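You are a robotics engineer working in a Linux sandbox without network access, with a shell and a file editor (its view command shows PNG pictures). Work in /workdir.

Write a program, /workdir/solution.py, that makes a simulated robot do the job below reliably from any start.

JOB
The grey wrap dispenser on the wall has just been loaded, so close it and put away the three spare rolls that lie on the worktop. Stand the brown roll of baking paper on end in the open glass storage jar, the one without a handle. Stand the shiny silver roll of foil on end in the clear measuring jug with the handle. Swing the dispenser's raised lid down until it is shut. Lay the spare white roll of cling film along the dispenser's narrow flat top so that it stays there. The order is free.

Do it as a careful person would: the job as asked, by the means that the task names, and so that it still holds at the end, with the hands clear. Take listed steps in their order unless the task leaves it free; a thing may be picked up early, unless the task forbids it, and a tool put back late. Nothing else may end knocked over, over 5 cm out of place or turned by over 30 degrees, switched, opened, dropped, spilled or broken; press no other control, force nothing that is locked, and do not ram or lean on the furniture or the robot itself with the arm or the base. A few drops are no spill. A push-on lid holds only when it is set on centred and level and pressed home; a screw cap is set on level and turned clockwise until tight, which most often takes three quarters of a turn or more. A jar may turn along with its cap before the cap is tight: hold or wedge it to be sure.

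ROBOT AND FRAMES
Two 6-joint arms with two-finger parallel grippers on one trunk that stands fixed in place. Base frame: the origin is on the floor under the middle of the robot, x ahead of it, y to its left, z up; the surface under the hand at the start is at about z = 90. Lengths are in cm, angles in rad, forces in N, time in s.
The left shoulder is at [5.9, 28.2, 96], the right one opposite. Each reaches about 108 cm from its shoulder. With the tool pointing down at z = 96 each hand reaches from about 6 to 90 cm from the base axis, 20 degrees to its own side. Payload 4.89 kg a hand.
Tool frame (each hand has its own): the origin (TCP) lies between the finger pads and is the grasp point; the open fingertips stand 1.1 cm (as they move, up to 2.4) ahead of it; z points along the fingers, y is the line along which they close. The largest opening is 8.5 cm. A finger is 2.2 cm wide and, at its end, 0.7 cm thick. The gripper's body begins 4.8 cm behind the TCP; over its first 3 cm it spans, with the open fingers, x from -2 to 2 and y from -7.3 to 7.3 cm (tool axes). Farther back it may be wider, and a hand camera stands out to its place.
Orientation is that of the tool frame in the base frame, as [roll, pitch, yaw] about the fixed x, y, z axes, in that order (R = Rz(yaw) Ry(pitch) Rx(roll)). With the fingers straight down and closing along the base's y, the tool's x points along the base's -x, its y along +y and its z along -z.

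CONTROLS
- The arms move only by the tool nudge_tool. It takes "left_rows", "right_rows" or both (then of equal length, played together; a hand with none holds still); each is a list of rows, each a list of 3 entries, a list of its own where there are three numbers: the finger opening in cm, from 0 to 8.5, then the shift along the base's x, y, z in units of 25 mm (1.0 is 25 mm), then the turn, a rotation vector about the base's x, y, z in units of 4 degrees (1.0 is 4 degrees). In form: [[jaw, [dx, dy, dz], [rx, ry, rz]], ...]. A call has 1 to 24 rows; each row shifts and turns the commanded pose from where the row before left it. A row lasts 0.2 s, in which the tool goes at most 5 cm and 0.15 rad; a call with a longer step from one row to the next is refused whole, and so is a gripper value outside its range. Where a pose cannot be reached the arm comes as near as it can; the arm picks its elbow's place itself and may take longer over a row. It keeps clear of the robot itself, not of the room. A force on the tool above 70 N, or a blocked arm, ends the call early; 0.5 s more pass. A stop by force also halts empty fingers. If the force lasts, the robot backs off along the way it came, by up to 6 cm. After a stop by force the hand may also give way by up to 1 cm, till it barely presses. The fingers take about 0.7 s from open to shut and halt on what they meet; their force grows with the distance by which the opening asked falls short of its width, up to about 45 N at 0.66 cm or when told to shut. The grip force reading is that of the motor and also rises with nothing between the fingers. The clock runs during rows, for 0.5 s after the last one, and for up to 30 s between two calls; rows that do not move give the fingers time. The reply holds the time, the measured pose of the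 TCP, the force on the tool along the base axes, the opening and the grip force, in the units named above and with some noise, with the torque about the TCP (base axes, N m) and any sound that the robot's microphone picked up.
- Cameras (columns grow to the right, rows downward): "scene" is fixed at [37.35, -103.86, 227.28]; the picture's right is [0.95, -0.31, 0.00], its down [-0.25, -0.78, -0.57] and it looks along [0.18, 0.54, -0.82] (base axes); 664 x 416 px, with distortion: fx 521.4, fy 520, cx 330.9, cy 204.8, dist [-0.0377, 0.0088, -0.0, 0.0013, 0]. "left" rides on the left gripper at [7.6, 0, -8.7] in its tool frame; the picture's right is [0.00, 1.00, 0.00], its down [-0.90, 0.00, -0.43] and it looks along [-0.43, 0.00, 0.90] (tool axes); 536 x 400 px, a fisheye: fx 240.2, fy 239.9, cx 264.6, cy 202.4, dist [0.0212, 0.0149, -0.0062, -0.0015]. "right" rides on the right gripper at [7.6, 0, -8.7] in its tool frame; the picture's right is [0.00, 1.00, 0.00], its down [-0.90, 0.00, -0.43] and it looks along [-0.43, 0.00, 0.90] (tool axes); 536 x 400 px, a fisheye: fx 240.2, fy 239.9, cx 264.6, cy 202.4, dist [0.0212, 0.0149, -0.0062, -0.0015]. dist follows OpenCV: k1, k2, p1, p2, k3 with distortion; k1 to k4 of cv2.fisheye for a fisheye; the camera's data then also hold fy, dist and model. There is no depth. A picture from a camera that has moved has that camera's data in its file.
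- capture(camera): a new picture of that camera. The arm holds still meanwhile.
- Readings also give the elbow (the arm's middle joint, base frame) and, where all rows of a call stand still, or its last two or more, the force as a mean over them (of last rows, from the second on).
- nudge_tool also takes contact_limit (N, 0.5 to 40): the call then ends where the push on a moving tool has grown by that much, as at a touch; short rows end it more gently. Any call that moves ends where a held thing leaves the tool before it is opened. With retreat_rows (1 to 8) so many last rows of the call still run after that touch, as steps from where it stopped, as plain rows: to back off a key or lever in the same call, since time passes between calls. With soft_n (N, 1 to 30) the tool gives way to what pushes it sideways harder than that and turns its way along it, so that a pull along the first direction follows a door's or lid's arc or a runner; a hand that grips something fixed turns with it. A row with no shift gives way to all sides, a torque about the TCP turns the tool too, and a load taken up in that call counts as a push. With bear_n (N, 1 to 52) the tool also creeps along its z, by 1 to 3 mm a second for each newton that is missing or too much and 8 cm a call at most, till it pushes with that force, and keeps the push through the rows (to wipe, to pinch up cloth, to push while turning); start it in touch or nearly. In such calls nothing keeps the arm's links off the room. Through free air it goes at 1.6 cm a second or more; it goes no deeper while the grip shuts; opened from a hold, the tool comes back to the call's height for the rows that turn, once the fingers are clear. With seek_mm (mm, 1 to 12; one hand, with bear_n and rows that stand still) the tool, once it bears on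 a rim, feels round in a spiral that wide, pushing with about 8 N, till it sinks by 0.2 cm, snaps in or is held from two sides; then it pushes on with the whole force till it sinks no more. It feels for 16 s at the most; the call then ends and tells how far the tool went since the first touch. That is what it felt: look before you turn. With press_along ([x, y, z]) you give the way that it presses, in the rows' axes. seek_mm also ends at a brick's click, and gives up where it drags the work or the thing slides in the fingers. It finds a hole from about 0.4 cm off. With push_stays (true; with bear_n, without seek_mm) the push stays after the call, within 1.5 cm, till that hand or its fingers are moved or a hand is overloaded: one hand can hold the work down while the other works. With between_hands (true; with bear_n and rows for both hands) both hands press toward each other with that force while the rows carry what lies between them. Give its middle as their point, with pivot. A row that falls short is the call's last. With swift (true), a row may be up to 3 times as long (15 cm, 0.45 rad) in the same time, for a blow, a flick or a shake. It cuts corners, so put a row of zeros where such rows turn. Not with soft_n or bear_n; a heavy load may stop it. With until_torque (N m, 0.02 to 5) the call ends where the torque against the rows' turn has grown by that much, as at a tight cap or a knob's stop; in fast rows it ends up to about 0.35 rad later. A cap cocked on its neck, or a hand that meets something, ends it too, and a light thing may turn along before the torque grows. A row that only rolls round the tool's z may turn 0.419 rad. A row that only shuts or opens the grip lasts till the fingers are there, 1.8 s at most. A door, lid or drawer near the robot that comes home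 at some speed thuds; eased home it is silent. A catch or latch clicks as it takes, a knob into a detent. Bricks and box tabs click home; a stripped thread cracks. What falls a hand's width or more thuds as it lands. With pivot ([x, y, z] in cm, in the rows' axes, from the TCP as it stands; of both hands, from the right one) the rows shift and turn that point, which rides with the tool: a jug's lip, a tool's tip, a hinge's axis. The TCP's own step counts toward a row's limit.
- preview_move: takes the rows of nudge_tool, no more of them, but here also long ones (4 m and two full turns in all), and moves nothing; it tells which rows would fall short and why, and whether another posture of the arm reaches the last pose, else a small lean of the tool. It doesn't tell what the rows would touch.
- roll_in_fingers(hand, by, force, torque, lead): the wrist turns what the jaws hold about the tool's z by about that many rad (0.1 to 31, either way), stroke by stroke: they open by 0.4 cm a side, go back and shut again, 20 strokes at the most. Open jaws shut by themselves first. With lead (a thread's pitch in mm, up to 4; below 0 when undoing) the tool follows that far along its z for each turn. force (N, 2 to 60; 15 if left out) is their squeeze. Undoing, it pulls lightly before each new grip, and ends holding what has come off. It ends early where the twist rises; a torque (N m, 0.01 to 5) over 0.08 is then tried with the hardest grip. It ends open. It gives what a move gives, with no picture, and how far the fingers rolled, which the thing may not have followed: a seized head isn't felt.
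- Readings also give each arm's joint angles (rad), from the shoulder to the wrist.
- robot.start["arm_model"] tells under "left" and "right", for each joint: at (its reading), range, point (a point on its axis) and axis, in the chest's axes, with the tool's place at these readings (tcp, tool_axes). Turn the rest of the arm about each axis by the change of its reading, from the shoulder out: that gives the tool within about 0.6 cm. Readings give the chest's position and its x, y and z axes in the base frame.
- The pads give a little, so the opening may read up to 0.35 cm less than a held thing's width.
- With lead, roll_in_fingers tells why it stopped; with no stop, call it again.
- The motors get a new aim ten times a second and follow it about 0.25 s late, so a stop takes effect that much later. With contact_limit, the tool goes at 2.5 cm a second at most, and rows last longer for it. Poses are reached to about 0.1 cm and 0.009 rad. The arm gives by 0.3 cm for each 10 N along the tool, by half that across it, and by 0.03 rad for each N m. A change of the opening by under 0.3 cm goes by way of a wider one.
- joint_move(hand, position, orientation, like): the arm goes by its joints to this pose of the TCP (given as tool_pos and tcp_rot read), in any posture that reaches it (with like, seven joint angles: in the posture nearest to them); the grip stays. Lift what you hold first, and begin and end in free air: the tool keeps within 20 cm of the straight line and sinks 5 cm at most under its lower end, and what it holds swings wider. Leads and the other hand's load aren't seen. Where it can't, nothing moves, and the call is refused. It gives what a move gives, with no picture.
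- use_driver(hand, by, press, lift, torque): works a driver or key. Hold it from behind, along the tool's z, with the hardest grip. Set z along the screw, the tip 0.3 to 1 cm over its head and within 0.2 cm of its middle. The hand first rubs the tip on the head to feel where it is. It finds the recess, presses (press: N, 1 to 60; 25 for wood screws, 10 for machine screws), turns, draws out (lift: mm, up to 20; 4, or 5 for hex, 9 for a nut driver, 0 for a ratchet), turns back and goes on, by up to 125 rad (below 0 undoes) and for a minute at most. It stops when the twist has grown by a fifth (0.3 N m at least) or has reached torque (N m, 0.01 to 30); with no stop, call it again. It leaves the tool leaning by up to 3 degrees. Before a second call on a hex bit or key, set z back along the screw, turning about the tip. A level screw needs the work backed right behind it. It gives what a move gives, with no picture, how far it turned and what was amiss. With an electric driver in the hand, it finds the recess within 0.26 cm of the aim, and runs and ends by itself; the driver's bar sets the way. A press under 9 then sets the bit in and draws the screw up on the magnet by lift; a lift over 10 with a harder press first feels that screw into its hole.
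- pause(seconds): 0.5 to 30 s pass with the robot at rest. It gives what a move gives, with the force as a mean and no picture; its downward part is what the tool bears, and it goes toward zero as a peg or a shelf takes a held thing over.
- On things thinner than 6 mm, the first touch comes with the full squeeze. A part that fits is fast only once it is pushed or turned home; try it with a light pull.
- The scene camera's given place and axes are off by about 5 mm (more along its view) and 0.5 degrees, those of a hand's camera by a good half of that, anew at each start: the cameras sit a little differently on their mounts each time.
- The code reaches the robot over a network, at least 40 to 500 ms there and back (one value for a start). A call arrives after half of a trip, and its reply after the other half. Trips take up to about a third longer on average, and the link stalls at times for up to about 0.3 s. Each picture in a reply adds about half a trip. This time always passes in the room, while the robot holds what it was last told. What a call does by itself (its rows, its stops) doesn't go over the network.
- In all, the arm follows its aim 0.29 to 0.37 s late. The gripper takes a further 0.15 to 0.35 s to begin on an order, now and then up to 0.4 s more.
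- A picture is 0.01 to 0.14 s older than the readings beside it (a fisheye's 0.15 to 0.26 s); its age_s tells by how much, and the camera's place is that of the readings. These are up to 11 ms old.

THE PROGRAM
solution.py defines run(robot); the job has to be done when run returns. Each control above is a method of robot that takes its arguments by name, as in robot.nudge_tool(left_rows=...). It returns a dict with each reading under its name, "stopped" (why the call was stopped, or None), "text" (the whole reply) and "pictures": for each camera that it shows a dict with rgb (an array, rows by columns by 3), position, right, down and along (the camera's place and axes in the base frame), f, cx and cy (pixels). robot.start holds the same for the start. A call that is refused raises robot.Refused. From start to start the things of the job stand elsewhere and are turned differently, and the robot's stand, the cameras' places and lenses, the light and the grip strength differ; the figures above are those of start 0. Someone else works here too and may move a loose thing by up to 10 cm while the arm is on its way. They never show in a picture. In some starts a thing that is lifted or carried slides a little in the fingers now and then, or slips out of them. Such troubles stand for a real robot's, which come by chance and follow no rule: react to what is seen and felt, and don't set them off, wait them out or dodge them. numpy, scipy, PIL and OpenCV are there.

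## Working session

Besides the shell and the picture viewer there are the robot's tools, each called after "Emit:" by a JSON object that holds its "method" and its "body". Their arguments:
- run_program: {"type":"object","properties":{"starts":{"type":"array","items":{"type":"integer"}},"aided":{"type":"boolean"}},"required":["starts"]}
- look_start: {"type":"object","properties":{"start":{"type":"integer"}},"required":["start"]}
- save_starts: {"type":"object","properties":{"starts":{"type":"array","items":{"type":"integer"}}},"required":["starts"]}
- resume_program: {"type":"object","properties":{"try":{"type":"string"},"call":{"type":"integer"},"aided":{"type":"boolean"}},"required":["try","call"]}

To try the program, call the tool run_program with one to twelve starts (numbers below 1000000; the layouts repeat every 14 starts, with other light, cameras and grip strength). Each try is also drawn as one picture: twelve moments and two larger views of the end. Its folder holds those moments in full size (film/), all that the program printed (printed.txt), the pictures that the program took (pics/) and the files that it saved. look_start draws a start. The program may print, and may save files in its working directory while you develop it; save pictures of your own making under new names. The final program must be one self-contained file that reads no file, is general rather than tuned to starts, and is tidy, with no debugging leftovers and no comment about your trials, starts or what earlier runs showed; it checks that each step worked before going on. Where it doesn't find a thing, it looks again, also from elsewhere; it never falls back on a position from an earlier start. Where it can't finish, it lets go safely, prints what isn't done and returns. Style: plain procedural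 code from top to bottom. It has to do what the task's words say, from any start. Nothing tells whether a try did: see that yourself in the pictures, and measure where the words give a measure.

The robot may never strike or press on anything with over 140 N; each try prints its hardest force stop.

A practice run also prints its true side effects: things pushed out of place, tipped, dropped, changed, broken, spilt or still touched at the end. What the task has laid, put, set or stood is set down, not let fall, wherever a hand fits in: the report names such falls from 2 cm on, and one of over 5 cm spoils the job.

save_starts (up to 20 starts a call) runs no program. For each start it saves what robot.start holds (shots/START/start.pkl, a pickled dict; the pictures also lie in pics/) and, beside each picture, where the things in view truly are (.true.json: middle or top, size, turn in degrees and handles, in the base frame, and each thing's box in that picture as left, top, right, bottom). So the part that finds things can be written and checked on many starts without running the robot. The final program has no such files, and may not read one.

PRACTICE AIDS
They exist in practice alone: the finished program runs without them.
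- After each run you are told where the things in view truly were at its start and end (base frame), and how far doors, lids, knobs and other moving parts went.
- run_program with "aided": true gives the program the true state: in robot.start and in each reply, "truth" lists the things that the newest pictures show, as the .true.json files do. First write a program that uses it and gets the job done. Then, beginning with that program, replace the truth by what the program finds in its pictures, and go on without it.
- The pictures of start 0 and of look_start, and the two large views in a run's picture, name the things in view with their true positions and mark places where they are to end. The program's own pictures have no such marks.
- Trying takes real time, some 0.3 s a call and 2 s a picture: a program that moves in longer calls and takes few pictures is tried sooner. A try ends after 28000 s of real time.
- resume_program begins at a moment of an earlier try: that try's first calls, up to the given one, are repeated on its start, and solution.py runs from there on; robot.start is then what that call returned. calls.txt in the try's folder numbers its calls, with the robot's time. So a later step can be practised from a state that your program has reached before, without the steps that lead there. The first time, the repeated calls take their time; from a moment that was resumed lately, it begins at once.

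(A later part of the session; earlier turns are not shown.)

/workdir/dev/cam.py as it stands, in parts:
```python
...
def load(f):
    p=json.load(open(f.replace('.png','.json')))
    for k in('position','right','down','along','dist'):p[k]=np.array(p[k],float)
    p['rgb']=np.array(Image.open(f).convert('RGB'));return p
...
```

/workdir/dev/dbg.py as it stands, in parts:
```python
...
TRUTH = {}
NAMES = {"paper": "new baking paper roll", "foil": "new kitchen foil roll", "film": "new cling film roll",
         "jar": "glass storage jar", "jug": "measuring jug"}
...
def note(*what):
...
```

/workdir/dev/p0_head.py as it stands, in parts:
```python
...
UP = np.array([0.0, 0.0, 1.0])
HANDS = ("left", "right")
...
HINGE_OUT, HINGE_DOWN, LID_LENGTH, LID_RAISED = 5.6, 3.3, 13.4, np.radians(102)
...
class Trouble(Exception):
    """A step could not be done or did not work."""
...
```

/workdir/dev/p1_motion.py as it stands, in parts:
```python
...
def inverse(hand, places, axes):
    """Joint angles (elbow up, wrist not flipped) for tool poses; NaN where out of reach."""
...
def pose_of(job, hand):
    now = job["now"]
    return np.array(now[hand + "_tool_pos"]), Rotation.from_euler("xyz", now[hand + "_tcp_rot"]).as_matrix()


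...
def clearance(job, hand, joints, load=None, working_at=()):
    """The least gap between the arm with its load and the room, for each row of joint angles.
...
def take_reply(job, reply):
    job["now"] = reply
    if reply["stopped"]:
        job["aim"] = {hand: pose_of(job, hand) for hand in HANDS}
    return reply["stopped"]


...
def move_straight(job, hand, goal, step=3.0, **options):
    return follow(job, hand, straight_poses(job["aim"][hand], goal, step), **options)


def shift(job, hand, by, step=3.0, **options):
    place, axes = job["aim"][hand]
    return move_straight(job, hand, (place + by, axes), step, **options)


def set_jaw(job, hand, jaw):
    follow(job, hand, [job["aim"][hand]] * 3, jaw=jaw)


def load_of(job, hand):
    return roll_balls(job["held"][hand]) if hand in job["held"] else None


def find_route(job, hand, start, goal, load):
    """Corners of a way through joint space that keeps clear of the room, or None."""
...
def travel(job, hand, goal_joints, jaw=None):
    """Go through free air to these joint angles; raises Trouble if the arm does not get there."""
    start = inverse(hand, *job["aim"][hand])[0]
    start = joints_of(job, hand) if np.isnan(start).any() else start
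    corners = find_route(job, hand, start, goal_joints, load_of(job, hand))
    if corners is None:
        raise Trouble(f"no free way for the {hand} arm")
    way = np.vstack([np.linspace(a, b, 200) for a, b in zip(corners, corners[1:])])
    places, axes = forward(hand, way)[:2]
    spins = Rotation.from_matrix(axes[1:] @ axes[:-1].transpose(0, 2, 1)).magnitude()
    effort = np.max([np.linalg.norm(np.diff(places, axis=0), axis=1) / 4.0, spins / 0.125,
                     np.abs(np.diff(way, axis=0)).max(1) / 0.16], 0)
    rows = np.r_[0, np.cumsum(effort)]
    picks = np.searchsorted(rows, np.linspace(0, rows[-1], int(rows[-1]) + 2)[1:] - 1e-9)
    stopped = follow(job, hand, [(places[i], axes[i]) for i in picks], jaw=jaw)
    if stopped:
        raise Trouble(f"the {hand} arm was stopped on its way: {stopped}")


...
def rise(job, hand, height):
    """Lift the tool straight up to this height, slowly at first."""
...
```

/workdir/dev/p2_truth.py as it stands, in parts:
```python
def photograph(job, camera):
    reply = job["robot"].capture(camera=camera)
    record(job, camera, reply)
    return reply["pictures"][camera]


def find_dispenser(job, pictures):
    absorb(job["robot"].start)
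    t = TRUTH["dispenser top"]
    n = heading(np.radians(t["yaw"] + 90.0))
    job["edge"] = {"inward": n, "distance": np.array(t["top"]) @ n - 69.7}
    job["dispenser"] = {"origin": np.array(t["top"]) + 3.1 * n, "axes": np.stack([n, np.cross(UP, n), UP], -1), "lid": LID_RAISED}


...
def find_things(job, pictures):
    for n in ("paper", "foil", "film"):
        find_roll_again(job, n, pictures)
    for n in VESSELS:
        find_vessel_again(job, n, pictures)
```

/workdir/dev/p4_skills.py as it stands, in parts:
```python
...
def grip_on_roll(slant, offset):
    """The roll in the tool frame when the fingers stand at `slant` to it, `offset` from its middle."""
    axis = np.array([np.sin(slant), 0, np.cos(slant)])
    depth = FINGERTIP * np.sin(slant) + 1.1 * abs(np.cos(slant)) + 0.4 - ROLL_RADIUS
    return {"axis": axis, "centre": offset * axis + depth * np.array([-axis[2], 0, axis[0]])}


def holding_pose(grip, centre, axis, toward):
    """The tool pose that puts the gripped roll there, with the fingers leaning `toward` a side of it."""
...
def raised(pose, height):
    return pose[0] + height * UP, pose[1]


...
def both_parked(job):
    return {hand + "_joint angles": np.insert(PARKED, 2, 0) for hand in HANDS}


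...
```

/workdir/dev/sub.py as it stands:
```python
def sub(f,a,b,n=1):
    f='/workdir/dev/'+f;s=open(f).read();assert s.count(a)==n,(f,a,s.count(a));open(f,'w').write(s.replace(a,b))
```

```bash
cd /workdir; cat dev/p2_truth.py; cat dev/p3_look.py; cat dev/p4_skills.py
```

```text
def photograph(job, camera):
    reply = job["robot"].capture(camera=camera)
    record(job, camera, reply)
    return reply["pictures"][camera]


def find_dispenser(job, pictures):
    absorb(job["robot"].start)
    t = TRUTH["dispenser top"]
    n = heading(np.radians(t["yaw"] + 90.0))
    job["edge"] = {"inward": n, "distance": np.array(t["top"]) @ n - 69.7}
    job["dispenser"] = {"origin": np.array(t["top"]) + 3.1 * n, "axes": np.stack([n, np.cross(UP, n), UP], -1), "lid": LID_RAISED}


def find_roll_again(job, name, pictures):
    t = TRUTH[NAMES[name]]
    job["rolls"][name] = {"name": name, "centre": np.array(t["centre"]), "axis": heading(np.radians(t["yaw"] * 1.0))}
    return job["rolls"][name]


def find_vessel_again(job, name, pictures):
    t = TRUTH[NAMES[name]]
    v = {"foot": np.array(t["centre"][:2] + [WORKTOP])}
    if name == "jug":
        v["handle"] = heading(np.radians(t["yaw"] * 1.0))
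        v["foot"] -= 1.42 * v["handle"]
    job["vessels"][name] = v


def find_things(job, pictures):
    for n in ("paper", "foil", "film"):
        find_roll_again(job, n, pictures)
    for n in VESSELS:
        find_vessel_again(job, n, pictures)


# ---------------------------------------------------------------- looking

def look_at(job, target, eye, hands=HANDS):
    """Bring a free hand to a place near `eye`, point it at the target and take a picture."""
    random = np.random.default_rng(1)
    eyes = eye + np.r_[np.zeros((1, 3)), random.normal(size=(150, 3)) * np.linspace(2, 22, 150)[:, None] * [1, 1, 0.5]]
    options = []
    for hand in hands:
        sideways = job["dispenser"]["axes"][:, 1] if job.get("dispenser") else np.array([0.0, 1.0, 0.0])
        axes = np.array([tool_axes(target - place, sideways) for place in eyes])
        joints = inverse(hand, eyes, axes)
        gaps = clearance(job, hand, joints)
        costs = np.linalg.norm(eyes - eye, axis=1) + 0.25 * np.linalg.norm(eye - ARM_BASE * mirror(hand))
        options += [(costs[i], hand, joints[i]) for i in np.flatnonzero(gaps > 4)]
    if not options:
        raise Trouble("no place to look from")
    _, hand, joints = min(options, key=lambda option: option[0])
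    travel(job, hand, joints, jaw=8.5)
    return photograph(job, hand)


def in_front(job, out, along, height):
    """The point so far out from the wall, along it from the dispenser's middle and over the worktop."""
    box = job["dispenser"]
    point = box["origin"] + box["axes"] @ [-out, along, 0]
    return np.array([point[0], point[1], WORKTOP + height])


def look_round(job):
    """Raise both hands and find the dispenser, the rolls and the two vessels."""
    for hand in HANDS:
        rise(job, hand, WORKTOP + 32)
    pictures = []
    for hand in HANDS:
        eye = np.array([44.0, 30.0, 140.0]) * mirror(hand)
        pictures.append(look_at(job, eye + [45, 0, -40], eye, [hand]))
    pictures.append(photograph(job, "scene"))
    find_dispenser(job, pictures)
    pictures = []
    for along in (45, -45, 15, -15):
        eye = in_front(job, 50, along, 42)
        hand = HANDS[int(eye[1] < 0)]
        park(job, HANDS[1 - HANDS.index(hand)]) if abs(eye[1]) < 15 else None
        pictures.append(look_at(job, in_front(job, 48, along, 0), eye))
    pictures.append(photograph(job, "scene"))
    find_things(job, pictures)


# ---------------------------------------------------------------- the lid

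def lid_poses(job, along, angles, pitches, gap):
    """Tool poses whose shut fingertips stand `gap` off the lid's face while it is open by these angles."""
    box = job["dispenser"]
    poses = []
    for angle, pitch in np.broadcast(angles, pitches):
        arm = np.array([-np.sin(angle), 0, -np.cos(angle)])
        face = np.array([-np.cos(angle), 0, np.sin(angle)])
        pointing = np.array([np.cos(pitch), 0, -np.sin(pitch)])
        tip = np.array([-HINGE_OUT, along, -HINGE_DOWN]) + 10.0 * arm + (gap + 0.5 + 1.1 * abs(pointing @ arm)) * face
        poses.append((box["origin"] + box["axes"] @ (tip - FINGERTIP * pointing),
                      tool_axes(box["axes"] @ pointing, box["axes"][:, 1])))
    return poses


def joints_along(hand, poses):
    joints = inverse(hand, np.array([pose[0] for pose in poses]), np.array([pose[1] for pose in poses]))
    if np.abs(np.diff(joints[:, 5])).max(initial=0) > 1.5:
        joints[:] = np.nan
    return joints


def shut_lid(job):
    """Lead the lid down along its arc with shut fingers and press it home."""
    box = job["dispenser"]
    angles = np.linspace(LID_RAISED, np.radians(8), 24)
    options = []
    for hand, along, lean in itertools.product(HANDS, (0, -6, 6, -12, 12), (0, 8, 16)):
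        pitches = np.radians(np.linspace(48, 22, 24) - lean)
        over = lid_poses(job, along, angles[0], pitches[0], 4.0)
        arc = lid_poses(job, along, angles, pitches, 0.0)
        home = lid_poses(job, along, 0.0, pitches[-1], -1.5)
        joints = joints_along(hand, over + arc + home)
        gap = clearance(job, hand, joints, working_at=["dispenser"]).min()
        if gap > 0.5:
            options.append((abs(along) + lean - 10 * joints[:, 2].min() - min(gap, 4), hand, over + arc + home, joints))
    if not options:
        raise Trouble("the lid is out of reach")
    _, hand, poses, joints = min(options, key=lambda option: option[0])
    park(job, HANDS[1 - HANDS.index(hand)])
    inward = box["axes"][:, 0]
    look_at(job, box["origin"] - 8 * UP, box["origin"] - 38 * inward + 10 * UP - 12 * box["axes"][:, 1], [hand])
    look_at(job, box["origin"] - 8 * UP, box["origin"] - 38 * inward + 10 * UP + 12 * box["axes"][:, 1], [hand])
    travel(job, hand, joints[0], jaw=0)
    move_straight(job, hand, poses[1], step=0.4, contact_limit=10)
    if follow(job, hand, poses[2:-1], contact_limit=15):
        raise Trouble("the lid resists on its way down")
    box["lid"] = 0.0
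    touched = move_straight(job, hand, poses[-1], step=0.15, contact_limit=6)
    place, axes = pose_of(job, hand)
    front = max((place + FINGERTIP * axes[:, 2] + side * axes[:, 0] - box["origin"]) @ inward for side in (-1.1, 1.1))
    note("lid", touched, front)
    shift(job, hand, -12 * inward)
    look_at(job, box["origin"] - 8 * UP, box["origin"] - 38 * inward + 10 * UP, [hand])


# ---------------------------------------------------------------- taking a roll

def grip_on_roll(slant, offset):
    """The roll in the tool frame when the fingers stand at `slant` to it, `offset` from its middle."""
    axis = np.array([np.sin(slant), 0, np.cos(slant)])
    depth = FINGERTIP * np.sin(slant) + 1.1 * abs(np.cos(slant)) + 0.4 - ROLL_RADIUS
    return {"axis": axis, "centre": offset * axis + depth * np.array([-axis[2], 0, axis[0]])}


def holding_pose(grip, centre, axis, toward):
    """The tool pose that puts the gripped roll there, with the fingers leaning `toward` a side of it."""
    def frame(a, b):
        b = unit(b - a * (a @ b))
        return np.stack([a, b, np.cross(a, b)], -1)
    axes = frame(axis, toward) @ frame(grip["axis"], UP).T
    return centre - axes @ grip["centre"], axes


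def raised(pose, height):
    return pose[0] + height * UP, pose[1]


def plan_pick(job, roll, grips, plan_placing):
    """The cheapest hand and grip with which the roll can be both taken and put in its place."""
    options = []
    for hand, (grip, penalty) in itertools.product(HANDS, grips):
        placings = None
        for axis in (roll["axis"], -roll["axis"]):
            pose = holding_pose(grip, roll["centre"], axis, -UP)
            joints = joints_along(hand, [raised(pose, height) for height in (0, 3, 6, 10, 15, 21)])
            gap = clearance(job, hand, joints, working_at=["worktop"]).min()
            if gap < 0.5:
                continue
            placings = plan_placing(job, hand, grip) if placings is None else placings
            for cost, first_joints, _ in placings:
                cost += penalty + 1.5 * np.abs(first_joints - joints[-1]).sum() + 3 * max(0, 4 - gap)
                options.append((cost, hand, grip, axis))
    if not options:
        raise Trouble(f"no way to take the {roll['name']} roll and bring it to its place")
    return min(options, key=lambda option: option[0])[1:]


def pick_roll(job, name, grips, plan_placing):
    """Go over the roll, look again, grip it and lift it. Returns the hand."""
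    for _ in range(4):
        roll = job["rolls"][name]
        hand, grip, axis = plan_pick({**job, "now": both_parked(job)}, roll, grips, plan_placing)
        park(job, HANDS[1 - HANDS.index(hand)])
        travel(job, hand, inverse(hand, *raised(holding_pose(grip, roll["centre"], axis, -UP), 12))[0], jaw=8.5)
        seen = find_roll_again(job, name, [photograph(job, hand)])
        if np.linalg.norm(seen["centre"] - roll["centre"]) < 2 and abs(seen["axis"] @ axis) > 0.99:
            break
    else:
        raise Trouble(f"the {name} roll does not stay where it was seen")
    pose = holding_pose(grip, seen["centre"], seen["axis"] * np.sign(seen["axis"] @ axis), -UP)
    move_straight(job, hand, raised(pose, 4.5), jaw=6.5)
    if move_straight(job, hand, pose, step=0.5, contact_limit=5):
        raise Trouble(f"the fingers met something on the way to the {name} roll")
    set_jaw(job, hand, 0)
    if not holds_roll(job, hand):
        raise Trouble(f"the fingers did not close on the {name} roll")
    job["held"][hand] = dict(grip, name=name)
    note("gripped", job, hand)
    if rise(job, hand, pose[0][2] + 21) or not holds_roll(job, hand):
        raise Trouble(f"the {name} roll slipped out of the fingers")
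    note("lifted", job, hand)
    photograph(job, hand)
    return hand


def both_parked(job):
    return {hand + "_joint angles": np.insert(PARKED, 2, 0) for hand in HANDS}


def holds_roll(job, hand):
    return abs(job["now"][hand + "_grip_width"] - 2 * ROLL_RADIUS) < 0.6


# ---------------------------------------------------------------- standing a roll in a vessel

def standing_poses(job, name, grip, yaw):
    """The poses over the vessel, on its floor and drawn back from the standing roll."""
    centre = job["vessels"][name]["foot"] + (VESSELS[name]["floor"] + ROLL_LENGTH / 2) * UP
    down = holding_pose(grip, centre, -UP, heading(yaw))
    return raised(down, VESSELS[name]["height"] + 3), down, (down[0] - 11 * down[1][:, 2], down[1])


def plan_standing(job, hand, grip, name):
    options = []
    for yaw in np.radians(np.arange(0, 360, 15)):
        over, down, back = standing_poses(job, name, grip, yaw)
        joints = joints_along(hand, [over, raised(down, 12), raised(down, 6), down, back, raised(back, 6)])
        if np.isnan(joints).any():
            continue
        gap = min(clearance(job, hand, joints[:1], roll_balls(grip))[0] + 1,
                  clearance(job, hand, joints, working_at=[name]).min())
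        margin = np.minimum(joints - JOINT_RANGE[:, 0], JOINT_RANGE[:, 1] - joints).min()
        if gap > 1.5:
            options.append((3 * max(0, 4 - gap) + 10 * max(0, 0.3 - margin), joints[0], yaw))
    return options


def stand_roll(job, roll_name, name):
    grips = [(grip_on_roll(np.radians(slant), 7.0), abs(slant - 42) / 4) for slant in (42, 52, 64, 78)]
    hand = pick_roll(job, roll_name, grips, lambda *choice: plan_standing(*choice, name))
    grip = job["held"][hand]
    options = plan_standing(job, hand, grip, name)
    _, joints, yaw = min(options, key=lambda o: o[0] + 1.5 * np.abs(o[1] - joints_of(job, hand)).sum())
    over, down, back = standing_poses(job, name, grip, yaw)
    for side in (1, -1):
        aside = inverse(hand, over[0] - 12 * heading(yaw) + side * 13 * over[1][:, 1], over[1])
        if clearance(job, hand, aside, roll_balls(grip))[0] > 1:
            travel(job, hand, aside[0])
            photograph(job, hand)
            break
    find_vessel_again(job, name, [])
    over, down, back = standing_poses(job, name, grip, yaw)
    travel(job, hand, inverse(hand, *over)[0])
    note("over", job, hand)
    photograph(job, hand)
    photograph(job, "scene")
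    if move_straight(job, hand, raised(down, 8), step=0.5, contact_limit=3):
        raise Trouble("the roll met something on its way into the " + name)
    photograph(job, hand)
    if move_straight(job, hand, raised(down, 2), step=0.5, contact_limit=3):
        raise Trouble("the roll met something on its way into the " + name)
    touched = move_straight(job, hand, raised(down, -3), step=0.15, contact_limit=3)
    note("floor", job, hand, touched, pose_of(job, hand)[0] - down[0])
    photograph(job, hand)
    for jaw in (3.9, 4.6, 7.0):
        set_jaw(job, hand, jaw)
    del job["held"][hand]
    job["vessels"][name]["filled"] = 4.0
    shift(job, hand, -11 * down[1][:, 2], step=1.5, jaw=8.5)
    photograph(job, hand)
    shift(job, hand, 6 * UP)
    note("stood", job, hand)


# ---------------------------------------------------------------- laying the film roll on the dispenser

def laying_pose(job, grip, way, pitch, along):
    """The pose with the gripped roll against the wall, a little over the dispenser's top."""
    box = job["dispenser"]
    centre = box["origin"] + box["axes"] @ [-ROLL_RADIUS, along, ROLL_RADIUS + 2.5]
    return holding_pose(grip, centre, way * box["axes"][:, 1], box["axes"] @ [np.cos(pitch), 0, -np.sin(pitch)])


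def plan_laying(job, hand, grip):
    inward = job["dispenser"]["axes"][:, 0]
    options = []
    for way, pitch, along in itertools.product((1, -1), (20, 15, 10), (0, -3, 3)):
        place, axes = laying_pose(job, grip, way, np.radians(pitch), along)
        joints = joints_along(hand, [(place - 12 * inward + UP, axes), (place + 0.6 * inward, axes), (place - 3 * UP, axes)])
        if not np.isnan(joints).any() and clearance(job, hand, joints[::2], working_at=["dispenser"]).min() > 0.3:
            cost = (20 - pitch) / 2 + abs(along) + 30 * max(0, 0.45 - joints[:, 2].min())
            options.append((cost, joints[0], (way, np.radians(pitch), along)))
    return options


def lay_film(job):
    grips = [(grip_on_roll(np.radians(slant), offset), abs(offset) + (90 - slant) / 10)
             for slant, offset in ((90, 0), (90, 4), (90, -4), (90, 8), (90, -8), (77, 8), (77, 10.5))]
    hand = pick_roll(job, "film", grips, plan_laying)
    grip = job["held"][hand]
    inward = job["dispenser"]["axes"][:, 0]
    options = plan_laying(job, hand, grip)
    _, joints, choice = min(options, key=lambda o: o[0] + 1.5 * np.abs(o[1] - joints_of(job, hand)).sum())
    note("laying", np.array(choice), grip["centre"])
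    travel(job, hand, joints)
    note("before", job, hand)
    photograph(job, hand)
    photograph(job, "scene")
    place, axes = laying_pose(job, grip, *choice)
    move_straight(job, hand, (place - 3 * inward, axes), step=1.5)
    touched = move_straight(job, hand, (place + 1.2 * inward, axes), step=0.15, contact_limit=5)
    note("wall", job, hand, touched, pose_of(job, hand)[0] - place)
    shift(job, hand, -0.25 * inward)
    touched = shift(job, hand, -3.5 * UP, step=0.15, contact_limit=3)
    note("top", job, hand, touched, pose_of(job, hand)[0] - place)
    shift(job, hand, 0.35 * UP)
    set_jaw(job, hand, 4.2)
    del job["held"][hand]
    note("open", job, hand)
    shift(job, hand, -3.5 * inward, step=0.08)
    note("drawn", job, hand)
    shift(job, hand, -12 * inward, step=2)
    box = job["dispenser"]
    look_at(job, box["origin"], box["origin"] - 35 * inward + 14 * UP, [hand])
    note("laid", job, hand)


# ---------------------------------------------------------------- the job

def run(robot):
    job = {"robot": robot, "now": robot.start, "vessels": {}, "rolls": {}, "held": {},
           "edge": {"inward": np.array([1.0, 0.0, 0.0]), "distance": 20.0}}
    job["aim"] = {hand: pose_of(job, hand) for hand in HANDS}
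    job["jaw"] = {hand: min(8.5, robot.start[hand + "_grip_width"]) for hand in HANDS}
    try:
        look_round(job)
        for step in (shut_lid, lay_film, lambda j: stand_roll(j, "foil", "jug"), lambda j: stand_roll(j, "paper", "jar")):
            try:
                step(job)
            except Trouble as trouble:
                note("TROUBLE", trouble)
                for hand in HANDS:
                    note("state", job, hand)
                    photograph(job, hand)
                    job["held"].pop(hand, None)
                    rise(job, hand, 130)
        for hand in HANDS:
            park(job, hand)
        photograph(job, "scene")
    finally:
        dump()
```

```bash
cd /workdir; cat dev/dbg.py; cat dev/fake.py; cat dev/e4.py; cat dev/cam.py; cat dev/build.sh; cat dev/mont.py; cat dev/sub.py; ls runs shots
```

```text
import pickle, sys, time
RECORDS = []
TRUTH = {}
NAMES = {"paper": "new baking paper roll", "foil": "new kitchen foil roll", "film": "new cling film roll",
         "jar": "glass storage jar", "jug": "measuring jug"}


def absorb(reply):
    for thing in reply.get("truth", []):
        TRUTH[thing["name"]] = thing


def note(*what):
    out = []
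    what = list(what)
    while what:
        w = what.pop(0)
        if isinstance(w, dict) and "robot" in w:
            hand = what.pop(0)
            absorb(w["now"])
            p, R = pose_of(w, hand)
            out.append(f"t={w['now']['t']} {hand} {np.round(p, 1)} w={w['now'][hand + '_grip_width']}")
            if hand in w["held"]:
                g = w["held"][hand]
                t = next((t for t in w["now"].get("truth", []) if t["name"] == NAMES[g["name"]]), None)
                if t:
                    out.append(f"inhand err {np.round(R.T @ (np.array(t['centre']) - p) - g['centre'], 1)} tilt {t['tilt']}")
        elif isinstance(w, str):
            out.append(w[:60] if w.startswith("stopped") else w)
        else:
            out.append(str(np.round(w, 2)) if isinstance(w, (np.ndarray, float)) else str(w))
    print(*out)


def record(job, camera, reply):
    absorb(reply)
    RECORDS.append({"camera": camera, "by": sys._getframe(2).f_code.co_name + "/" + sys._getframe(3).f_code.co_name, "truth": dict(TRUTH), "seen": reply.get("truth"),
                    "now": {k: v for k, v in job["now"].items() if k not in ("pictures", "text", "arm_model")}, "held": dict(job["held"]),
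                    "pic": {k: v for k, v in reply["pictures"][camera].items()}})


def dump():
    pickle.dump(RECORDS, open("records.pkl", "wb"))

"""Kinematic stand-in for the robot, for checking plans offline with truth."""
import pickle,sys,json,glob,time
src=''.join(open('/workdir/dev/'+f).read() for f in ['p0_head.py','dbg.py','p1_motion.py','p2_truth.py','p3_look.py','p4_skills.py'])
exec(src)
class Fake:
    class Refused(Exception):pass
    def __init__(s,n):
        s.start=pickle.load(open(f'/workdir/shots/{n}/start.pkl','rb'));T={}
        for f in glob.glob(f'/workdir/shots/{n}/pics/*.true.json'):
            for t in json.load(open(f))['things']:T[t['name']]=t
        s.start['truth']=list(T.values());s.r=dict(s.start);s.r.pop('truth')
    def nudge_tool(s,**k):
        r=dict(s.r)
        for h in HANDS:
            if h+'_rows' not in k:continue
            p,R=pose_of({'now':r},h)
            for j,d,w in k[h+'_rows']:
                assert np.linalg.norm(d)*2.5<=5 and np.linalg.norm(w)*np.radians(4)<=0.15,(d,w)
                p=p+np.array(d)*2.5;R=turn(np.array(w)*np.radians(4))@R;r['t']+=0.2
                q=inverse(h,p,R)[0]
                if not np.isnan(q).any(): r[h+'_joint angles']=list(np.insert(q,2,0))
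                else: print('   (edge of reach)',h,p.round(1))
            r[h+'_tool_pos']=list(p);r[h+'_tcp_rot']=list(Rotation.from_matrix(R).as_euler('xyz'));r[h+'_grip_width']=max(j,3.35)
        r['t']=round(r['t']+0.5,1);s.r=r;return r
    def capture(s,camera):return {'pictures':{camera:{}}}
dump=lambda:None
import warnings;warnings.filterwarnings('ignore')
for n in sys.argv[1:]:
    print('=========',n);TRUTH.clear();t=time.time();run(Fake(int(n)));print('cpu',round(time.time()-t,1))

def run(robot):
    job = {"robot": robot, "now": robot.start, "vessels": {}, "rolls": {}, "held": {},
           "edge": {"inward": np.array([1.0, 0.0, 0.0]), "distance": 20.0}}
    job["aim"] = {hand: pose_of(job, hand) for hand in HANDS}
    job["jaw"] = {hand: min(8.5, robot.start[hand + "_grip_width"]) for hand in HANDS}
    h="right"
    eye = np.array([44.0, 30.0, 140.0]) * mirror(h)
    look_at(job, eye + [45, 0, -40], eye, [h])
    try: park(job,h)
    except Trouble as t: print(t);print(job["now"]["text"])
    find_dispenser(job,[]);find_things(job,[])
    travel(job,h,inverse(h,np.array([50,-40,125.]),tool_axes(-UP,np.array([0,1.,0])))[0])
    for name,jaws in (("foil",(4.0,3.6,3.25,3.6,3.3,3.2)),("paper",(4.0,3.5,3.2)),("film",(4.0,3.5,3.2))):
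        roll=job["rolls"][name];g=grip_on_roll(np.radians(42),7)
        pose=holding_pose(g,roll["centre"],roll["axis"]*-np.sign(roll["axis"][0]),-UP)
        travel(job,h,inverse(h,*raised(pose,12))[0],jaw=6)
        move_straight(job,h,pose)
        for j in jaws:
            set_jaw(job,h,j);print(name,j,job["now"][h+"_grip_width"],job["now"][h+"_finger_force"],job["now"]["t"])
        job["held"][h]=dict(g,name=name);photograph(job,h)
        note("g",job,h);rise(job,h,103);note("up",job,h,job["now"][h+"_finger_force"],job["now"][h+"_wrist_force"])
        take_reply(job,robot.pause(seconds=4));note("up",job,h,job["now"][h+"_finger_force"],job["now"][h+"_wrist_force"],job["now"][h+"_ft_torque"])
        move_straight(job,h,pose,step=1);set_jaw(job,h,6);del job["held"][h];rise(job,h,115)
        take_reply(job,robot.pause(seconds=4));note("empty",job,h,job["now"][h+"_wrist_force"],job["now"][h+"_ft_torque"])
import numpy as np,cv2,json
from PIL import Image
def load(f):
    p=json.load(open(f.replace('.png','.json')))
    for k in('position','right','down','along','dist'):p[k]=np.array(p[k],float)
    p['rgb']=np.array(Image.open(f).convert('RGB'));return p
def project(pic,P):
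    d=np.asarray(P,float)-pic['position']
    x,y,z=d@pic['right'],d@pic['down'],d@pic['along'];k=pic['dist']
    if pic['model']=='fisheye':
        r=np.hypot(x,y)+1e-9;t=np.minimum(np.arctan2(r,z),1.5);t2=t*t
        s=t*(1+t2*(k[0]+t2*(k[1]+t2*(k[2]+t2*k[3]))))/r
        u,v=x*s,y*s
    else:
        z=np.maximum(z,1e-3);x,y=np.clip(x/z,-2,2),np.clip(y/z,-2,2);r2=x*x+y*y
        s=1+r2*(k[0]+r2*(k[1]+r2*k[4]))
        u=x*s+2*k[2]*x*y+k[3]*(r2+2*x*x);v=y*s+k[2]*(r2+2*y*y)+2*k[3]*x*y
    return np.stack([pic['cx']+pic['f']*u,pic['cy']+pic['fy']*v],-1)
def ray(pic,uv):
    K=np.array([[pic['f'],0,pic['cx']],[0,pic['fy'],pic['cy']],[0,0,1]])
    uv=np.array(uv,float).reshape(-1,1,2)
    n=(cv2.fisheye.undistortPoints(uv,K,pic['dist']) if pic['model']=='fisheye' else cv2.undistortPoints(uv,K,pic['dist'])).reshape(-1,2)
    d=n[:,:1]*pic['right']+n[:,1:]*pic['down']+pic['along']
    return d/np.linalg.norm(d,axis=1,keepdims=True)
def plane_view(pic,o,a,b,ra,rb,ppc=10,grid=True):
    A,B=np.meshgrid(np.arange(ra[0],ra[1],1/ppc),np.arange(rb[0],rb[1],1/ppc))
    uv=project(pic,np.array(o)+A[...,None]*np.array(a)+B[...,None]*np.array(b)).astype(np.float32)
    im=cv2.remap(pic['rgb'],uv[...,0],uv[...,1],cv2.INTER_CUBIC)
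    if grid:
        for i in range(int(np.ceil(ra[0])),int(ra[1])):
            x=int((i-ra[0])*ppc);cv2.line(im,(x,0),(x,6 if i%5 else 14),(255,0,0))
            if i%5==0:cv2.putText(im,str(i),(x,24),0,0.4,(255,0,0))
        for i in range(int(np.ceil(rb[0])),int(rb[1])):
            y=int((i-rb[0])*ppc);cv2.line(im,(0,y),(6 if i%5 else 14,y),(255,0,0))
            if i%5==0:cv2.putText(im,str(i),(14,y),0,0.4,(255,0,0))
    return im
#!/bin/bash
cd /workdir/dev; cat "$@" > ../solution.py; python3 -m py_compile ../solution.py && wc -l ../solution.py
import sys,glob
from PIL import Image,ImageDraw
def mont(files,out,cols=3,sc=1.0):
    ims=[Image.open(f).convert('RGB') for f in files]
    w=int(max(i.width for i in ims)*sc);h=int(max(i.height for i in ims)*sc)
    M=Image.new('RGB',(w*cols,h*((len(ims)+cols-1)//cols)))
    for k,(i,f) in enumerate(zip(ims,files)):
        i=i.resize((int(i.width*sc),int(i.height*sc)),Image.LANCZOS);ImageDraw.Draw(i).text((2,2),f.split('/')[-1],fill=(255,255,0))
        M.paste(i,((k%cols)*w,(k//cols)*h))
    M.save(out)
if __name__=='__main__':
    mont(sys.argv[4:],sys.argv[1],int(sys.argv[2]),float(sys.argv[3]))
def sub(f,a,b,n=1):
    f='/workdir/dev/'+f;s=open(f).read();assert s.count(a)==n,(f,a,s.count(a));open(f,'w').write(s.replace(a,b))
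runs:
002_start11
004_start0
005_start0
006_start0
007_start0
008_start0
008_start10
008_start3
008_start7
009_start0
010_start0

shots:
0
1
10
11
12
13
14
15
16
17
18
2
20
21
22
23
24
25
26
27
3
31
39
4
45
53
6
7
8
9
```

```bash
cd /workdir; cat runs/010_start0/printed.txt; ls runs/010_start0 runs/010_start0/film runs/010_start0/pics; cat runs/010_start0/calls.txt | tail -20 | cut -c1-250; cat shots/0/pics/000_scene.true.json | head -c 3500
```

```text
foil 4.0 4.03 0.1 13.3
foil 3.6 3.65 0.1 14.9
foil 3.25 3.43 13.2 16.8
foil 3.6 3.59 0.3 18.8
foil 3.3 3.47 11.3 20.6
foil 3.2 3.47 13.3 22.1
g t=22.1 right [ 52.1 -47.7  92.8] w=3.47 inhand err [0.  0.1 0.1] tilt 90
up t=24.9 right [ 52.1 -47.8 102.9] w=3.44 inhand err [-1.1  0.   0.9] tilt 105 13.1 [0.1, -0.1, -0.6]
up t=29.6 right [ 52.1 -47.8 102.9] w=3.44 inhand err [-1.1  0.   0.9] tilt 105 13.4 [0.3, 0.3, -1.4] [-0.02, -0.09, 0.02]
empty t=43.3 right [ 52.  -47.7 115. ] w=6.06 [0.5, -0.6, 0.8] [-0.02, 0.01, -0.02]
paper 4.0 4.04 0.1 49.5
paper 3.5 3.63 6.4 51.8
paper 3.2 3.6 23.6 53.4
g t=53.4 right [ 48.1 -26.6  92.7] w=3.6 inhand err [0.1 0.  0.1] tilt 90
up t=56.2 right [ 48.1 -26.6 103. ] w=3.6 inhand err [0.1 0.  0.1] tilt 90 23.5 [0.3, -0.5, -0.9]
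up t=61.0 right [ 48.1 -26.5 103. ] w=3.6 inhand err [0.1 0.  0.1] tilt 90 22.9 [0.5, 0.5, -1.2] [0.02, -0.07, 0.03]
empty t=74.2 right [ 48.1 -26.6 115. ] w=6.02 [-0.5, 0.5, -0.1] [-0.05, 0.03, 0.02]
Traceback (most recent call last):
  File "solution.py", line 737, in run
    travel(job,h,inverse(h,*raised(pose,12))[0],jaw=6)
    ~~~~~~^^^^^^^^^^^^^^^^^^^^^^^^^^^^^^^^^^^^^^^^^^^^
  File "solution.py", line 346, in travel
    raise Trouble(f"the {hand} arm was stopped on its way: {stopped}")
<run_path>.Trouble: the right arm was stopped on its way: stopped in row 13 (right hand): the force on the tool passed its limit at 109 N (the readings are from after the stop); the commanded pose is now the measured one
runs/010_start0:
calls.txt
film
film.png
pics
printed.txt
solution.py

runs/010_start0/film:
00_0s.png
01_6s.png
02_12s.png
03_22s.png
04_30s.png
05_35s.png
06_43s.png
07_50s.png
08_56s.png
09_70s.png
10_78s.png
11_78s.png

runs/010_start0/pics:
000_left.json
000_left.png
000_right.json
000_right.png
000_scene.json
000_scene.png
002_right.json
002_right.png
017_right.json
017_right.png
033_right.json
033_right.png
13 22.3 s capture
14 24.9 s nudge_tool
15 29.6 s pause
16 32.7 s nudge_tool
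17 35.1 s nudge_tool
18 38.6 s nudge_tool
19 43.3 s pause
20 45.9 s nudge_tool
21 47.6 s nudge_tool
22 49.5 s nudge_tool
23 51.8 s nudge_tool
24 53.4 s nudge_tool
25 53.7 s capture
26 56.2 s nudge_tool
27 61.0 s pause
28 64.0 s nudge_tool
29 65.9 s nudge_tool
30 69.3 s nudge_tool
31 74.2 s pause
32 77.5 s nudge_tool
{"time_s": 0.0, "things": [{"name": "new baking paper roll", "centre": [41.0, -27.0, 91.7], "size": [3.4, 3.6, 29.6], "yaw": -176.0, "tilt": 90, "foot_top_z": [90.0, 93.4], "box": [213, 239, 312, 277]}, {"name": "glass storage jar", "centre": [34.4, -8.7, 98.2], "size": [10.0, 10.0, 16.4], "yaw": -93.0, "tilt": 0, "foot_top_z": [90.0, 106.4], "box": [204, 173, 246, 231]}, {"name": "new kitchen foil roll", "centre": [45.0, -48.0, 91.7], "size": [3.4, 3.6, 29.6], "yaw": -178.0, "tilt": 90, "foot_top_z": [90.0, 93.4], "box": [241, 296, 348, 339]}, {"name": "measuring jug", "centre": [38.4, -58.7, 97.2], "size": [17.3, 12.0, 14.5], "yaw": 7.0, "tilt": 0, "foot_top_z": [90.0, 104.5], "handles": [[46.4, -57.8, 98.0]], "box": [245, 323, 313, 384]}, {"name": "dispenser lid", "centre": [83.2, -34.3, 130.3], "handles": [[76.5, -34.3, 131.8]], "moves": "turns", "axis": [0.0, 1.0, 0.0], "pivot": [89.4, -34.3, 128.7], "now": 101.7, "shut_open": [0.0, 102.0], "box": [370, 104, 479, 227]}, {"name": "new cling film roll", "centre": [61.0, -37.0, 91.7], "size": [3.4, 3.6, 29.6], "yaw": 0.0, "tilt": 90, "foot_top_z": [90.0, 93.4], "box": [287, 249, 387, 288]}, {"name": "dispenser top", "top": [91.9, -34.3, 132.0], "size": [36.0, 5.6], "yaw": -90.0}, {"name": "lid", "centre": [59.0, 15.0, 95.9], "size": [17.0, 9.8, 1.7], "yaw": -84.0, "tilt": 0, "foot_top_z": [95.1, 96.8], "box": [265, 114, 305, 158]}, {"name": "food box", "centre": [59.0, 15.0, 93.0], "size": [16.2, 9.0, 6.1],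 "yaw": -84.0, "tilt": 0, "foot_top_z": [90.0, 96.1], "box": [279, 151, 302, 161]}, {"name": "sponge", "centre": [62.0, 41.0, 91.6], "corners": [[66.9, 43.2, 90.3], [58.1, 44.7, 90.3], [57.1, 38.8, 91.7], [65.9, 37.3, 92.9]], "top_z": 93.2, "box": [262, 82, 289, 101]}, {"name": "lunch box catch", "centre": [70.3, 18.3, 94.4], "handles": [[70.0, 18.3, 95.6]], "moves": "turns", "axis": [-0.04, -1.0, 0.0], "pivot": [70.6, 18.2, 93.0], "now": 0.0, "shut_open": [0.0, 90.0], "box": [312, 117, 317, 131]}, {"name": "lunch box lid", "centre": [77.7, 18.0, 96.7], "handles": [[70.8, 18.2, 95.0]], "moves": "turns", "axis": [0.04, 1.0, 0.0], "pivot": [85.1, 17.7, 94.4], "now": -0.0, "shut_open": [0.0, 105.0], "box": [310, 93, 361, 144]}, {"name": "lunch box", "centre": [78.0, 18.0, 92.1], "size": [21.0, 13.8, 4.3], "yaw": -92.0, "tilt": 0, "foot_top_z": [90.0, 94.3], "box": [310, 107, 362, 150]}, {"name": "washing-up liquid", "centre": [85.0, 43.0, 101.2], "size": [7.8, 5.0, 22.5], "yaw": -85.0, "tilt": 0, "foot_top_z": [90.0, 112.5], "box": [324, 29, 340, 84]}, {"name": "bread roll", "centre": [59.0, -3.0, 92.3], "corners": [[62.9, -0.7, 91.7], [57.1, 0.9, 91.5], [55.1, -5.4, 91.6], [61.2, -6.9, 91.8]], "top_z": 95.4, "box": [286, 170, 313, 194]}]}
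```

View /workdir/start0/pics/000_scene.png

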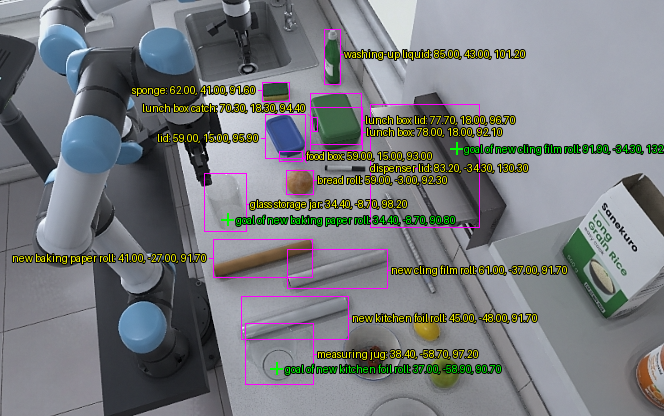

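```bash
cd /workdir; python3 dev/mont.py /tmp/m.png 2 1.0 runs/010_start0/film/09_70s.png runs/010_start0/film/10_78s.png runs/010_start0/film/11_78s.png; cat > /tmp/t.py <<'E'
src=''.join(open('/workdir/dev/'+f).read() for f in ['p0_head.py','dbg.py','p1_motion.py','p2_truth.py','p3_look.py','p4_skills.py'])
exec(src)
n=np.array([1.,0,0])
job={"now":both_parked(None),"vessels":{},"edge":{"inward":n,"distance":22.2},"dispenser":{"origin":np.array([95,-34.3,132.]),"axes":np.eye(3),"lid":LID_RAISED}}
g=grip_on_roll(np.radians(42),7)
pose=holding_pose(g,np.array([61,-37,91.7]),-n,-UP)
for h in (0,12):
    q=inverse("right",*raised(pose,h));print(pose,q,clearance(job,"right",q))
E
python3 /tmp/t.py
```

```text
(array([ 68.       , -37.       ,  92.7364597]), array([[-0.66913061,  0.        , -0.74314483],
       [ 0.        ,  1.        ,  0.        ],
       [ 0.74314483,  0.        , -0.66913061]])) [[-0.10556482  0.90900249  0.80966353  0.88368466  1.64918089 -0.07078177]] [-8.7981056]
(array([ 68.       , -37.       ,  92.7364597]), array([[-0.66913061,  0.        , -0.74314483],
       [ 0.        ,  1.        ,  0.        ],
       [ 0.74314483,  0.        , -0.66913061]])) [[-0.10556482  0.91237828  0.49602306  0.57341997  1.64918089 -0.07078177]] [-12.00298607]
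```

View /tmp/m.png

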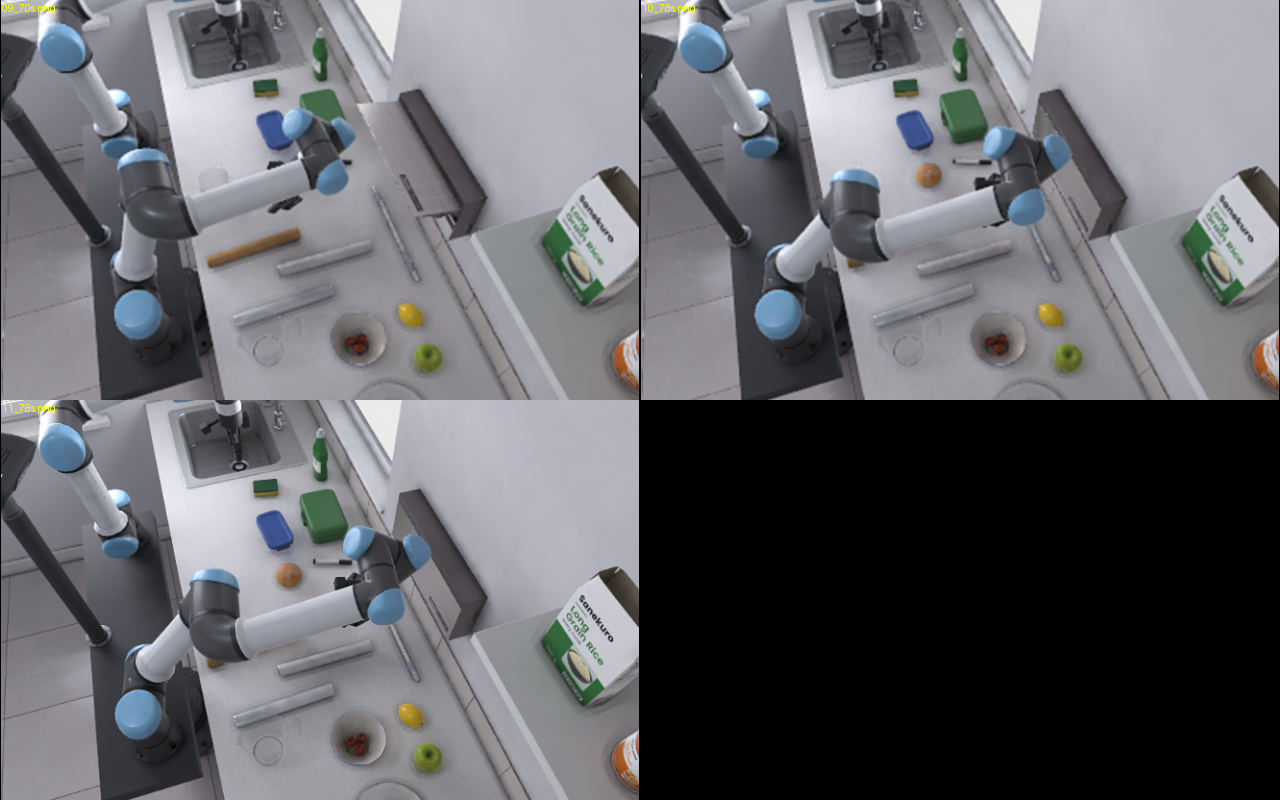

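```bash
cd /workdir/dev; python3 - <<'E'
from sub import sub
sub('p1_motion.py','''    corners = find_route(job, hand, start, goal_joints, load_of(job, hand))
    if corners is None:''','''    load = load_of(job, hand)
    if clearance(job, hand, goal_joints, load, ["worktop"])[0] < 0:
        raise Trouble(f"no room for the {hand} arm where it should go")
    corners = find_route(job, hand, start, goal_joints, load)
    if corners is None:''')
E
cat > e5.py <<'E'

def run(robot):
    job = {"robot": robot, "now": robot.start, "vessels": {}, "rolls": {}, "held": {},
           "edge": {"inward": np.array([1.0, 0.0, 0.0]), "distance": 20.0}}
    job["aim"] = {hand: pose_of(job, hand) for hand in HANDS}
    job["jaw"] = {hand: min(8.5, robot.start[hand + "_grip_width"]) for hand in HANDS}
    h="right"
    find_dispenser(job,[]);find_things(job,[])
    roll=job["rolls"]["foil"];g=grip_on_roll(np.radians(42),4)
    pose=holding_pose(g,roll["centre"],roll["axis"]*-np.sign(roll["axis"][0]),-UP)
    travel(job,h,inverse(h,*raised(pose,12))[0],jaw=6)
    move_straight(job,h,pose)
    for j in (3.3,3.2,3.1,3.0,2.9,2.8,2.7):
        set_jaw(job,h,4.0)
        set_jaw(job,h,j);print(j,job["now"][h+"_grip_width"],job["now"][h+"_finger_force"],job["now"]["t"],[l for l in job["now"]["text"].split("\n") if "heard" in l])
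        take_reply(job,robot.pause(seconds=1));print("   ",job["now"][h+"_grip_width"],job["now"][h+"_finger_force"])
        photograph(job,h);print("   ",TRUTH[NAMES["foil"]])
    set_jaw(job,h,6);rise(job,h,110)
E
./build.sh p0_head.py dbg.py p1_motion.py p2_truth.py p3_look.py p4_skills.py e5.py
```

```text
741 ../solution.py
```

Emit:
{"method": "run_program", "body": {"starts": [0], "aided": true}}

```text
start 0: the program ran to its end; ended at 53 s after 32 calls; force stops 0; side effects: box foil roll broken; picture: runs/011_start0/film.png
truly, at the start (base frame, cm): new baking paper roll middle [41.0, -27.0, 91.7], turned -176.0 degrees; glass storage jar middle [34.4, -8.7, 98.2], turned -93.0 degrees; new kitchen foil roll middle [45.0, -48.0, 91.7], turned -178.0 degrees; measuring jug middle [38.4, -58.7, 97.2], turned 7.0 degrees; dispenser lid middle [83.2, -34.3, 130.3], turned to 101.7 degrees (shut 0.0, open 102.0); new cling film roll middle [61.0, -37.0, 91.7], turned 0.0 degrees; dispenser top top [91.9, -34.3, 132.0], turned -90.0 degrees; lid middle [59.0, 15.0, 95.9], turned -84.0 degrees; food box middle [59.0, 15.0, 93.0], turned -84.0 degrees; sponge middle [62.0, 41.0, 91.6]; lunch box catch middle [70.3, 18.3, 94.4], turned to 0.0 degrees (shut 0.0, open 90.0); lunch box lid middle [77.7, 18.0, 96.7], turned to -0.0 degrees (shut 0.0, open 105.0); lunch box middle [78.0, 18.0, 92.1], turned -92.0 degrees; washing-up liquid middle [85.0, 43.0, 101.2], turned -85.0 degrees; bread roll middle [59.0, -3.0, 92.3]
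truly, at the end (base frame, cm): new baking paper roll middle [41.0, -27.0, 91.7], turned -176.0 degrees; glass storage jar middle [34.4, -8.7, 98.2], turned -93.0 degrees; new kitchen foil roll middle [44.9, -48.0, 91.7], turned 94.0 degrees; measuring jug middle [38.4, -58.7, 97.2], turned 7.0 degrees; dispenser lid middle [83.2, -34.3, 130.3], turned to 101.7 degrees (shut 0.0, open 102.0); new cling film roll middle [61.0, -37.0, 91.7], turned 0.0 degrees; dispenser top top [91.9, -34.3, 132.0], turned -90.0 degrees; cherry tomato middle [59.4, -64.1, 92.2], turned -10.0 degrees; cereal bowl middle [61.0, -65.0, 93.4], turned -90.0 degrees; cherry tomato middle [62.6, -64.1, 92.2], turned -50.0 degrees; cherry tomato middle [61.0, -66.9, 92.2], turned -90.0 degrees; lid middle [59.0, 15.0, 95.9], turned -84.0 degrees; food box middle [59.0, 15.0, 93.0], turned -84.0 degrees; sponge middle [62.0, 41.0, 91.6]; lunch box catch middle [70.3, 18.3, 94.4], turned to 0.0 degrees (shut 0.0, open 90.0); lemon middle [78.0, -62.0, 92.8], turned -65.0 degrees
truly, parts that move: dispenser lid turns from 0 (shut) to 102 (open) degrees: 101.7 at the start, 101.7 to 101.7 on the way, 101.7 at the end; lunch box catch turns from 0 (shut) to 90 (open) degrees: 0 at the start, 0 to 0 on the way, 0 at the end; lunch box lid turns from 0 (shut) to 105 (open) degrees: -0 at the start, -0 to -0 on the way, -0 at the end; film clip's sprung half turns from -6 (shut) to 28 (open) degrees: -2.4 at the start, -2.4 to -2.4 on the way, -2.4 at the end
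3.3 3.5 10.8 9.2 []
    3.5 11.1
    {'name': 'new kitchen foil roll', 'centre': [45.0, -48.1, 91.7], 'size': [3.4, 3.6, 29.6], 'yaw': 92.0, 'tilt': 90, 'foot_top_z': [90.0, 93.4]}
3.2 3.48 12.7 15.2 []
    3.48 13.1
    {'name': 'new kitchen foil roll', 'centre': [45.0, -48.1, 91.7], 'size': [3.4, 3.6, 29.6], 'yaw': -89.0, 'tilt': 90, 'foot_top_z': [90.0, 93.4]}
3.1 3.32 12.9 21.6 []
    3.32 13.0
    {'name': 'new kitchen foil roll', 'centre': [45.0, -48.1, 91.7], 'size': [3.4, 3.6, 29.6], 'yaw': 98.0, 'tilt': 90, 'foot_top_z': [90.0, 93.4]}
3.0 3.29 16.1 27.5 []
    3.29 16.1
    {'name': 'new kitchen foil roll', 'centre': [45.0, -48.1, 91.7], 'size': [3.4, 3.6, 29.6], 'yaw': 92.0, 'tilt': 90, 'foot_top_z': [90.0, 93.4]}
2.9 3.22 17.3 33.8 []
    3.22 17.2
    {'name': 'new kitchen foil roll', 'centre': [45.0, -48.1, 91.7], 'size': [3.4, 3.6, 29.6], 'yaw': 93.0, 'tilt': 90, 'foot_top_z': [90.0, 93.4]}
2.8 3.11 18.7 39.6 []
    3.11 18.9
    {'name': 'new kitchen foil roll', 'centre': [45.0, -48.1, 91.7], 'size': [3.4, 3.6, 29.6], 'yaw': 92.0, 'tilt': 90, 'foot_top_z': [90.0, 93.4]}
2.7 3.07 19.9 45.5 []
    3.07 19.8
    {'name': 'new kitchen foil roll', 'centre': [44.9, -48.0, 91.7], 'size': [3.4, 3.6, 29.6], 'yaw': 92.0, 'tilt': 90, 'foot_top_z': [90.0, 93.4]}
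```

```bash
cd /workdir/dev; python3 -c "
import pickle
for n in (0,14,1,15): print(n,pickle.load(open(f'/workdir/shots/{n}/start.pkl','rb'))['pictures']['scene']['f'])"
cat > e5.py <<'E'

def run(robot):
    job = {"robot": robot, "now": robot.start, "vessels": {}, "rolls": {}, "held": {},
           "edge": {"inward": np.array([1.0, 0.0, 0.0]), "distance": 20.0}}
    job["aim"] = {hand: pose_of(job, hand) for hand in HANDS}
    job["jaw"] = {hand: min(8.5, robot.start[hand + "_grip_width"]) for hand in HANDS}
    h="right"
    last=3.1 if abs(robot.start["pictures"]["scene"]["f"]-521.4)<0.1 else 3.0
    find_dispenser(job,[]);find_things(job,[])
    roll=job["rolls"]["foil"];g=grip_on_roll(np.radians(42),2)
    pose=holding_pose(g,roll["centre"],roll["axis"]*-np.sign(roll["axis"][0]),-UP)
    travel(job,h,inverse(h,*raised(pose,12))[0],jaw=6)
    move_straight(job,h,pose)
    for j in (3.45,3.35,last,3.35):
        set_jaw(job,h,4.0)
        set_jaw(job,h,j);print(j,job["now"][h+"_grip_width"],job["now"][h+"_finger_force"],job["now"]["t"])
        if job["now"][h+"_finger_force"]>3:
            job["held"][h]=dict(g,name="foil")
            rise(job,h,104);shift(job,h,np.array([0,8.,0]),step=4.5);shift(job,h,np.array([0,-8.,0]),step=4.5)
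            photograph(job,h);job["now"]["truth"]=list(TRUTH.values());note("  up",job,h,job["now"][h+"_finger_force"])
            move_straight(job,h,pose,step=1)
    set_jaw(job,h,6);rise(job,h,110)
E
./build.sh p0_head.py dbg.py p1_motion.py p2_truth.py p3_look.py p4_skills.py e5.py
```

```text
0 521.4
14 313.2
1 331.7
15 338.2
745 ../solution.py
```

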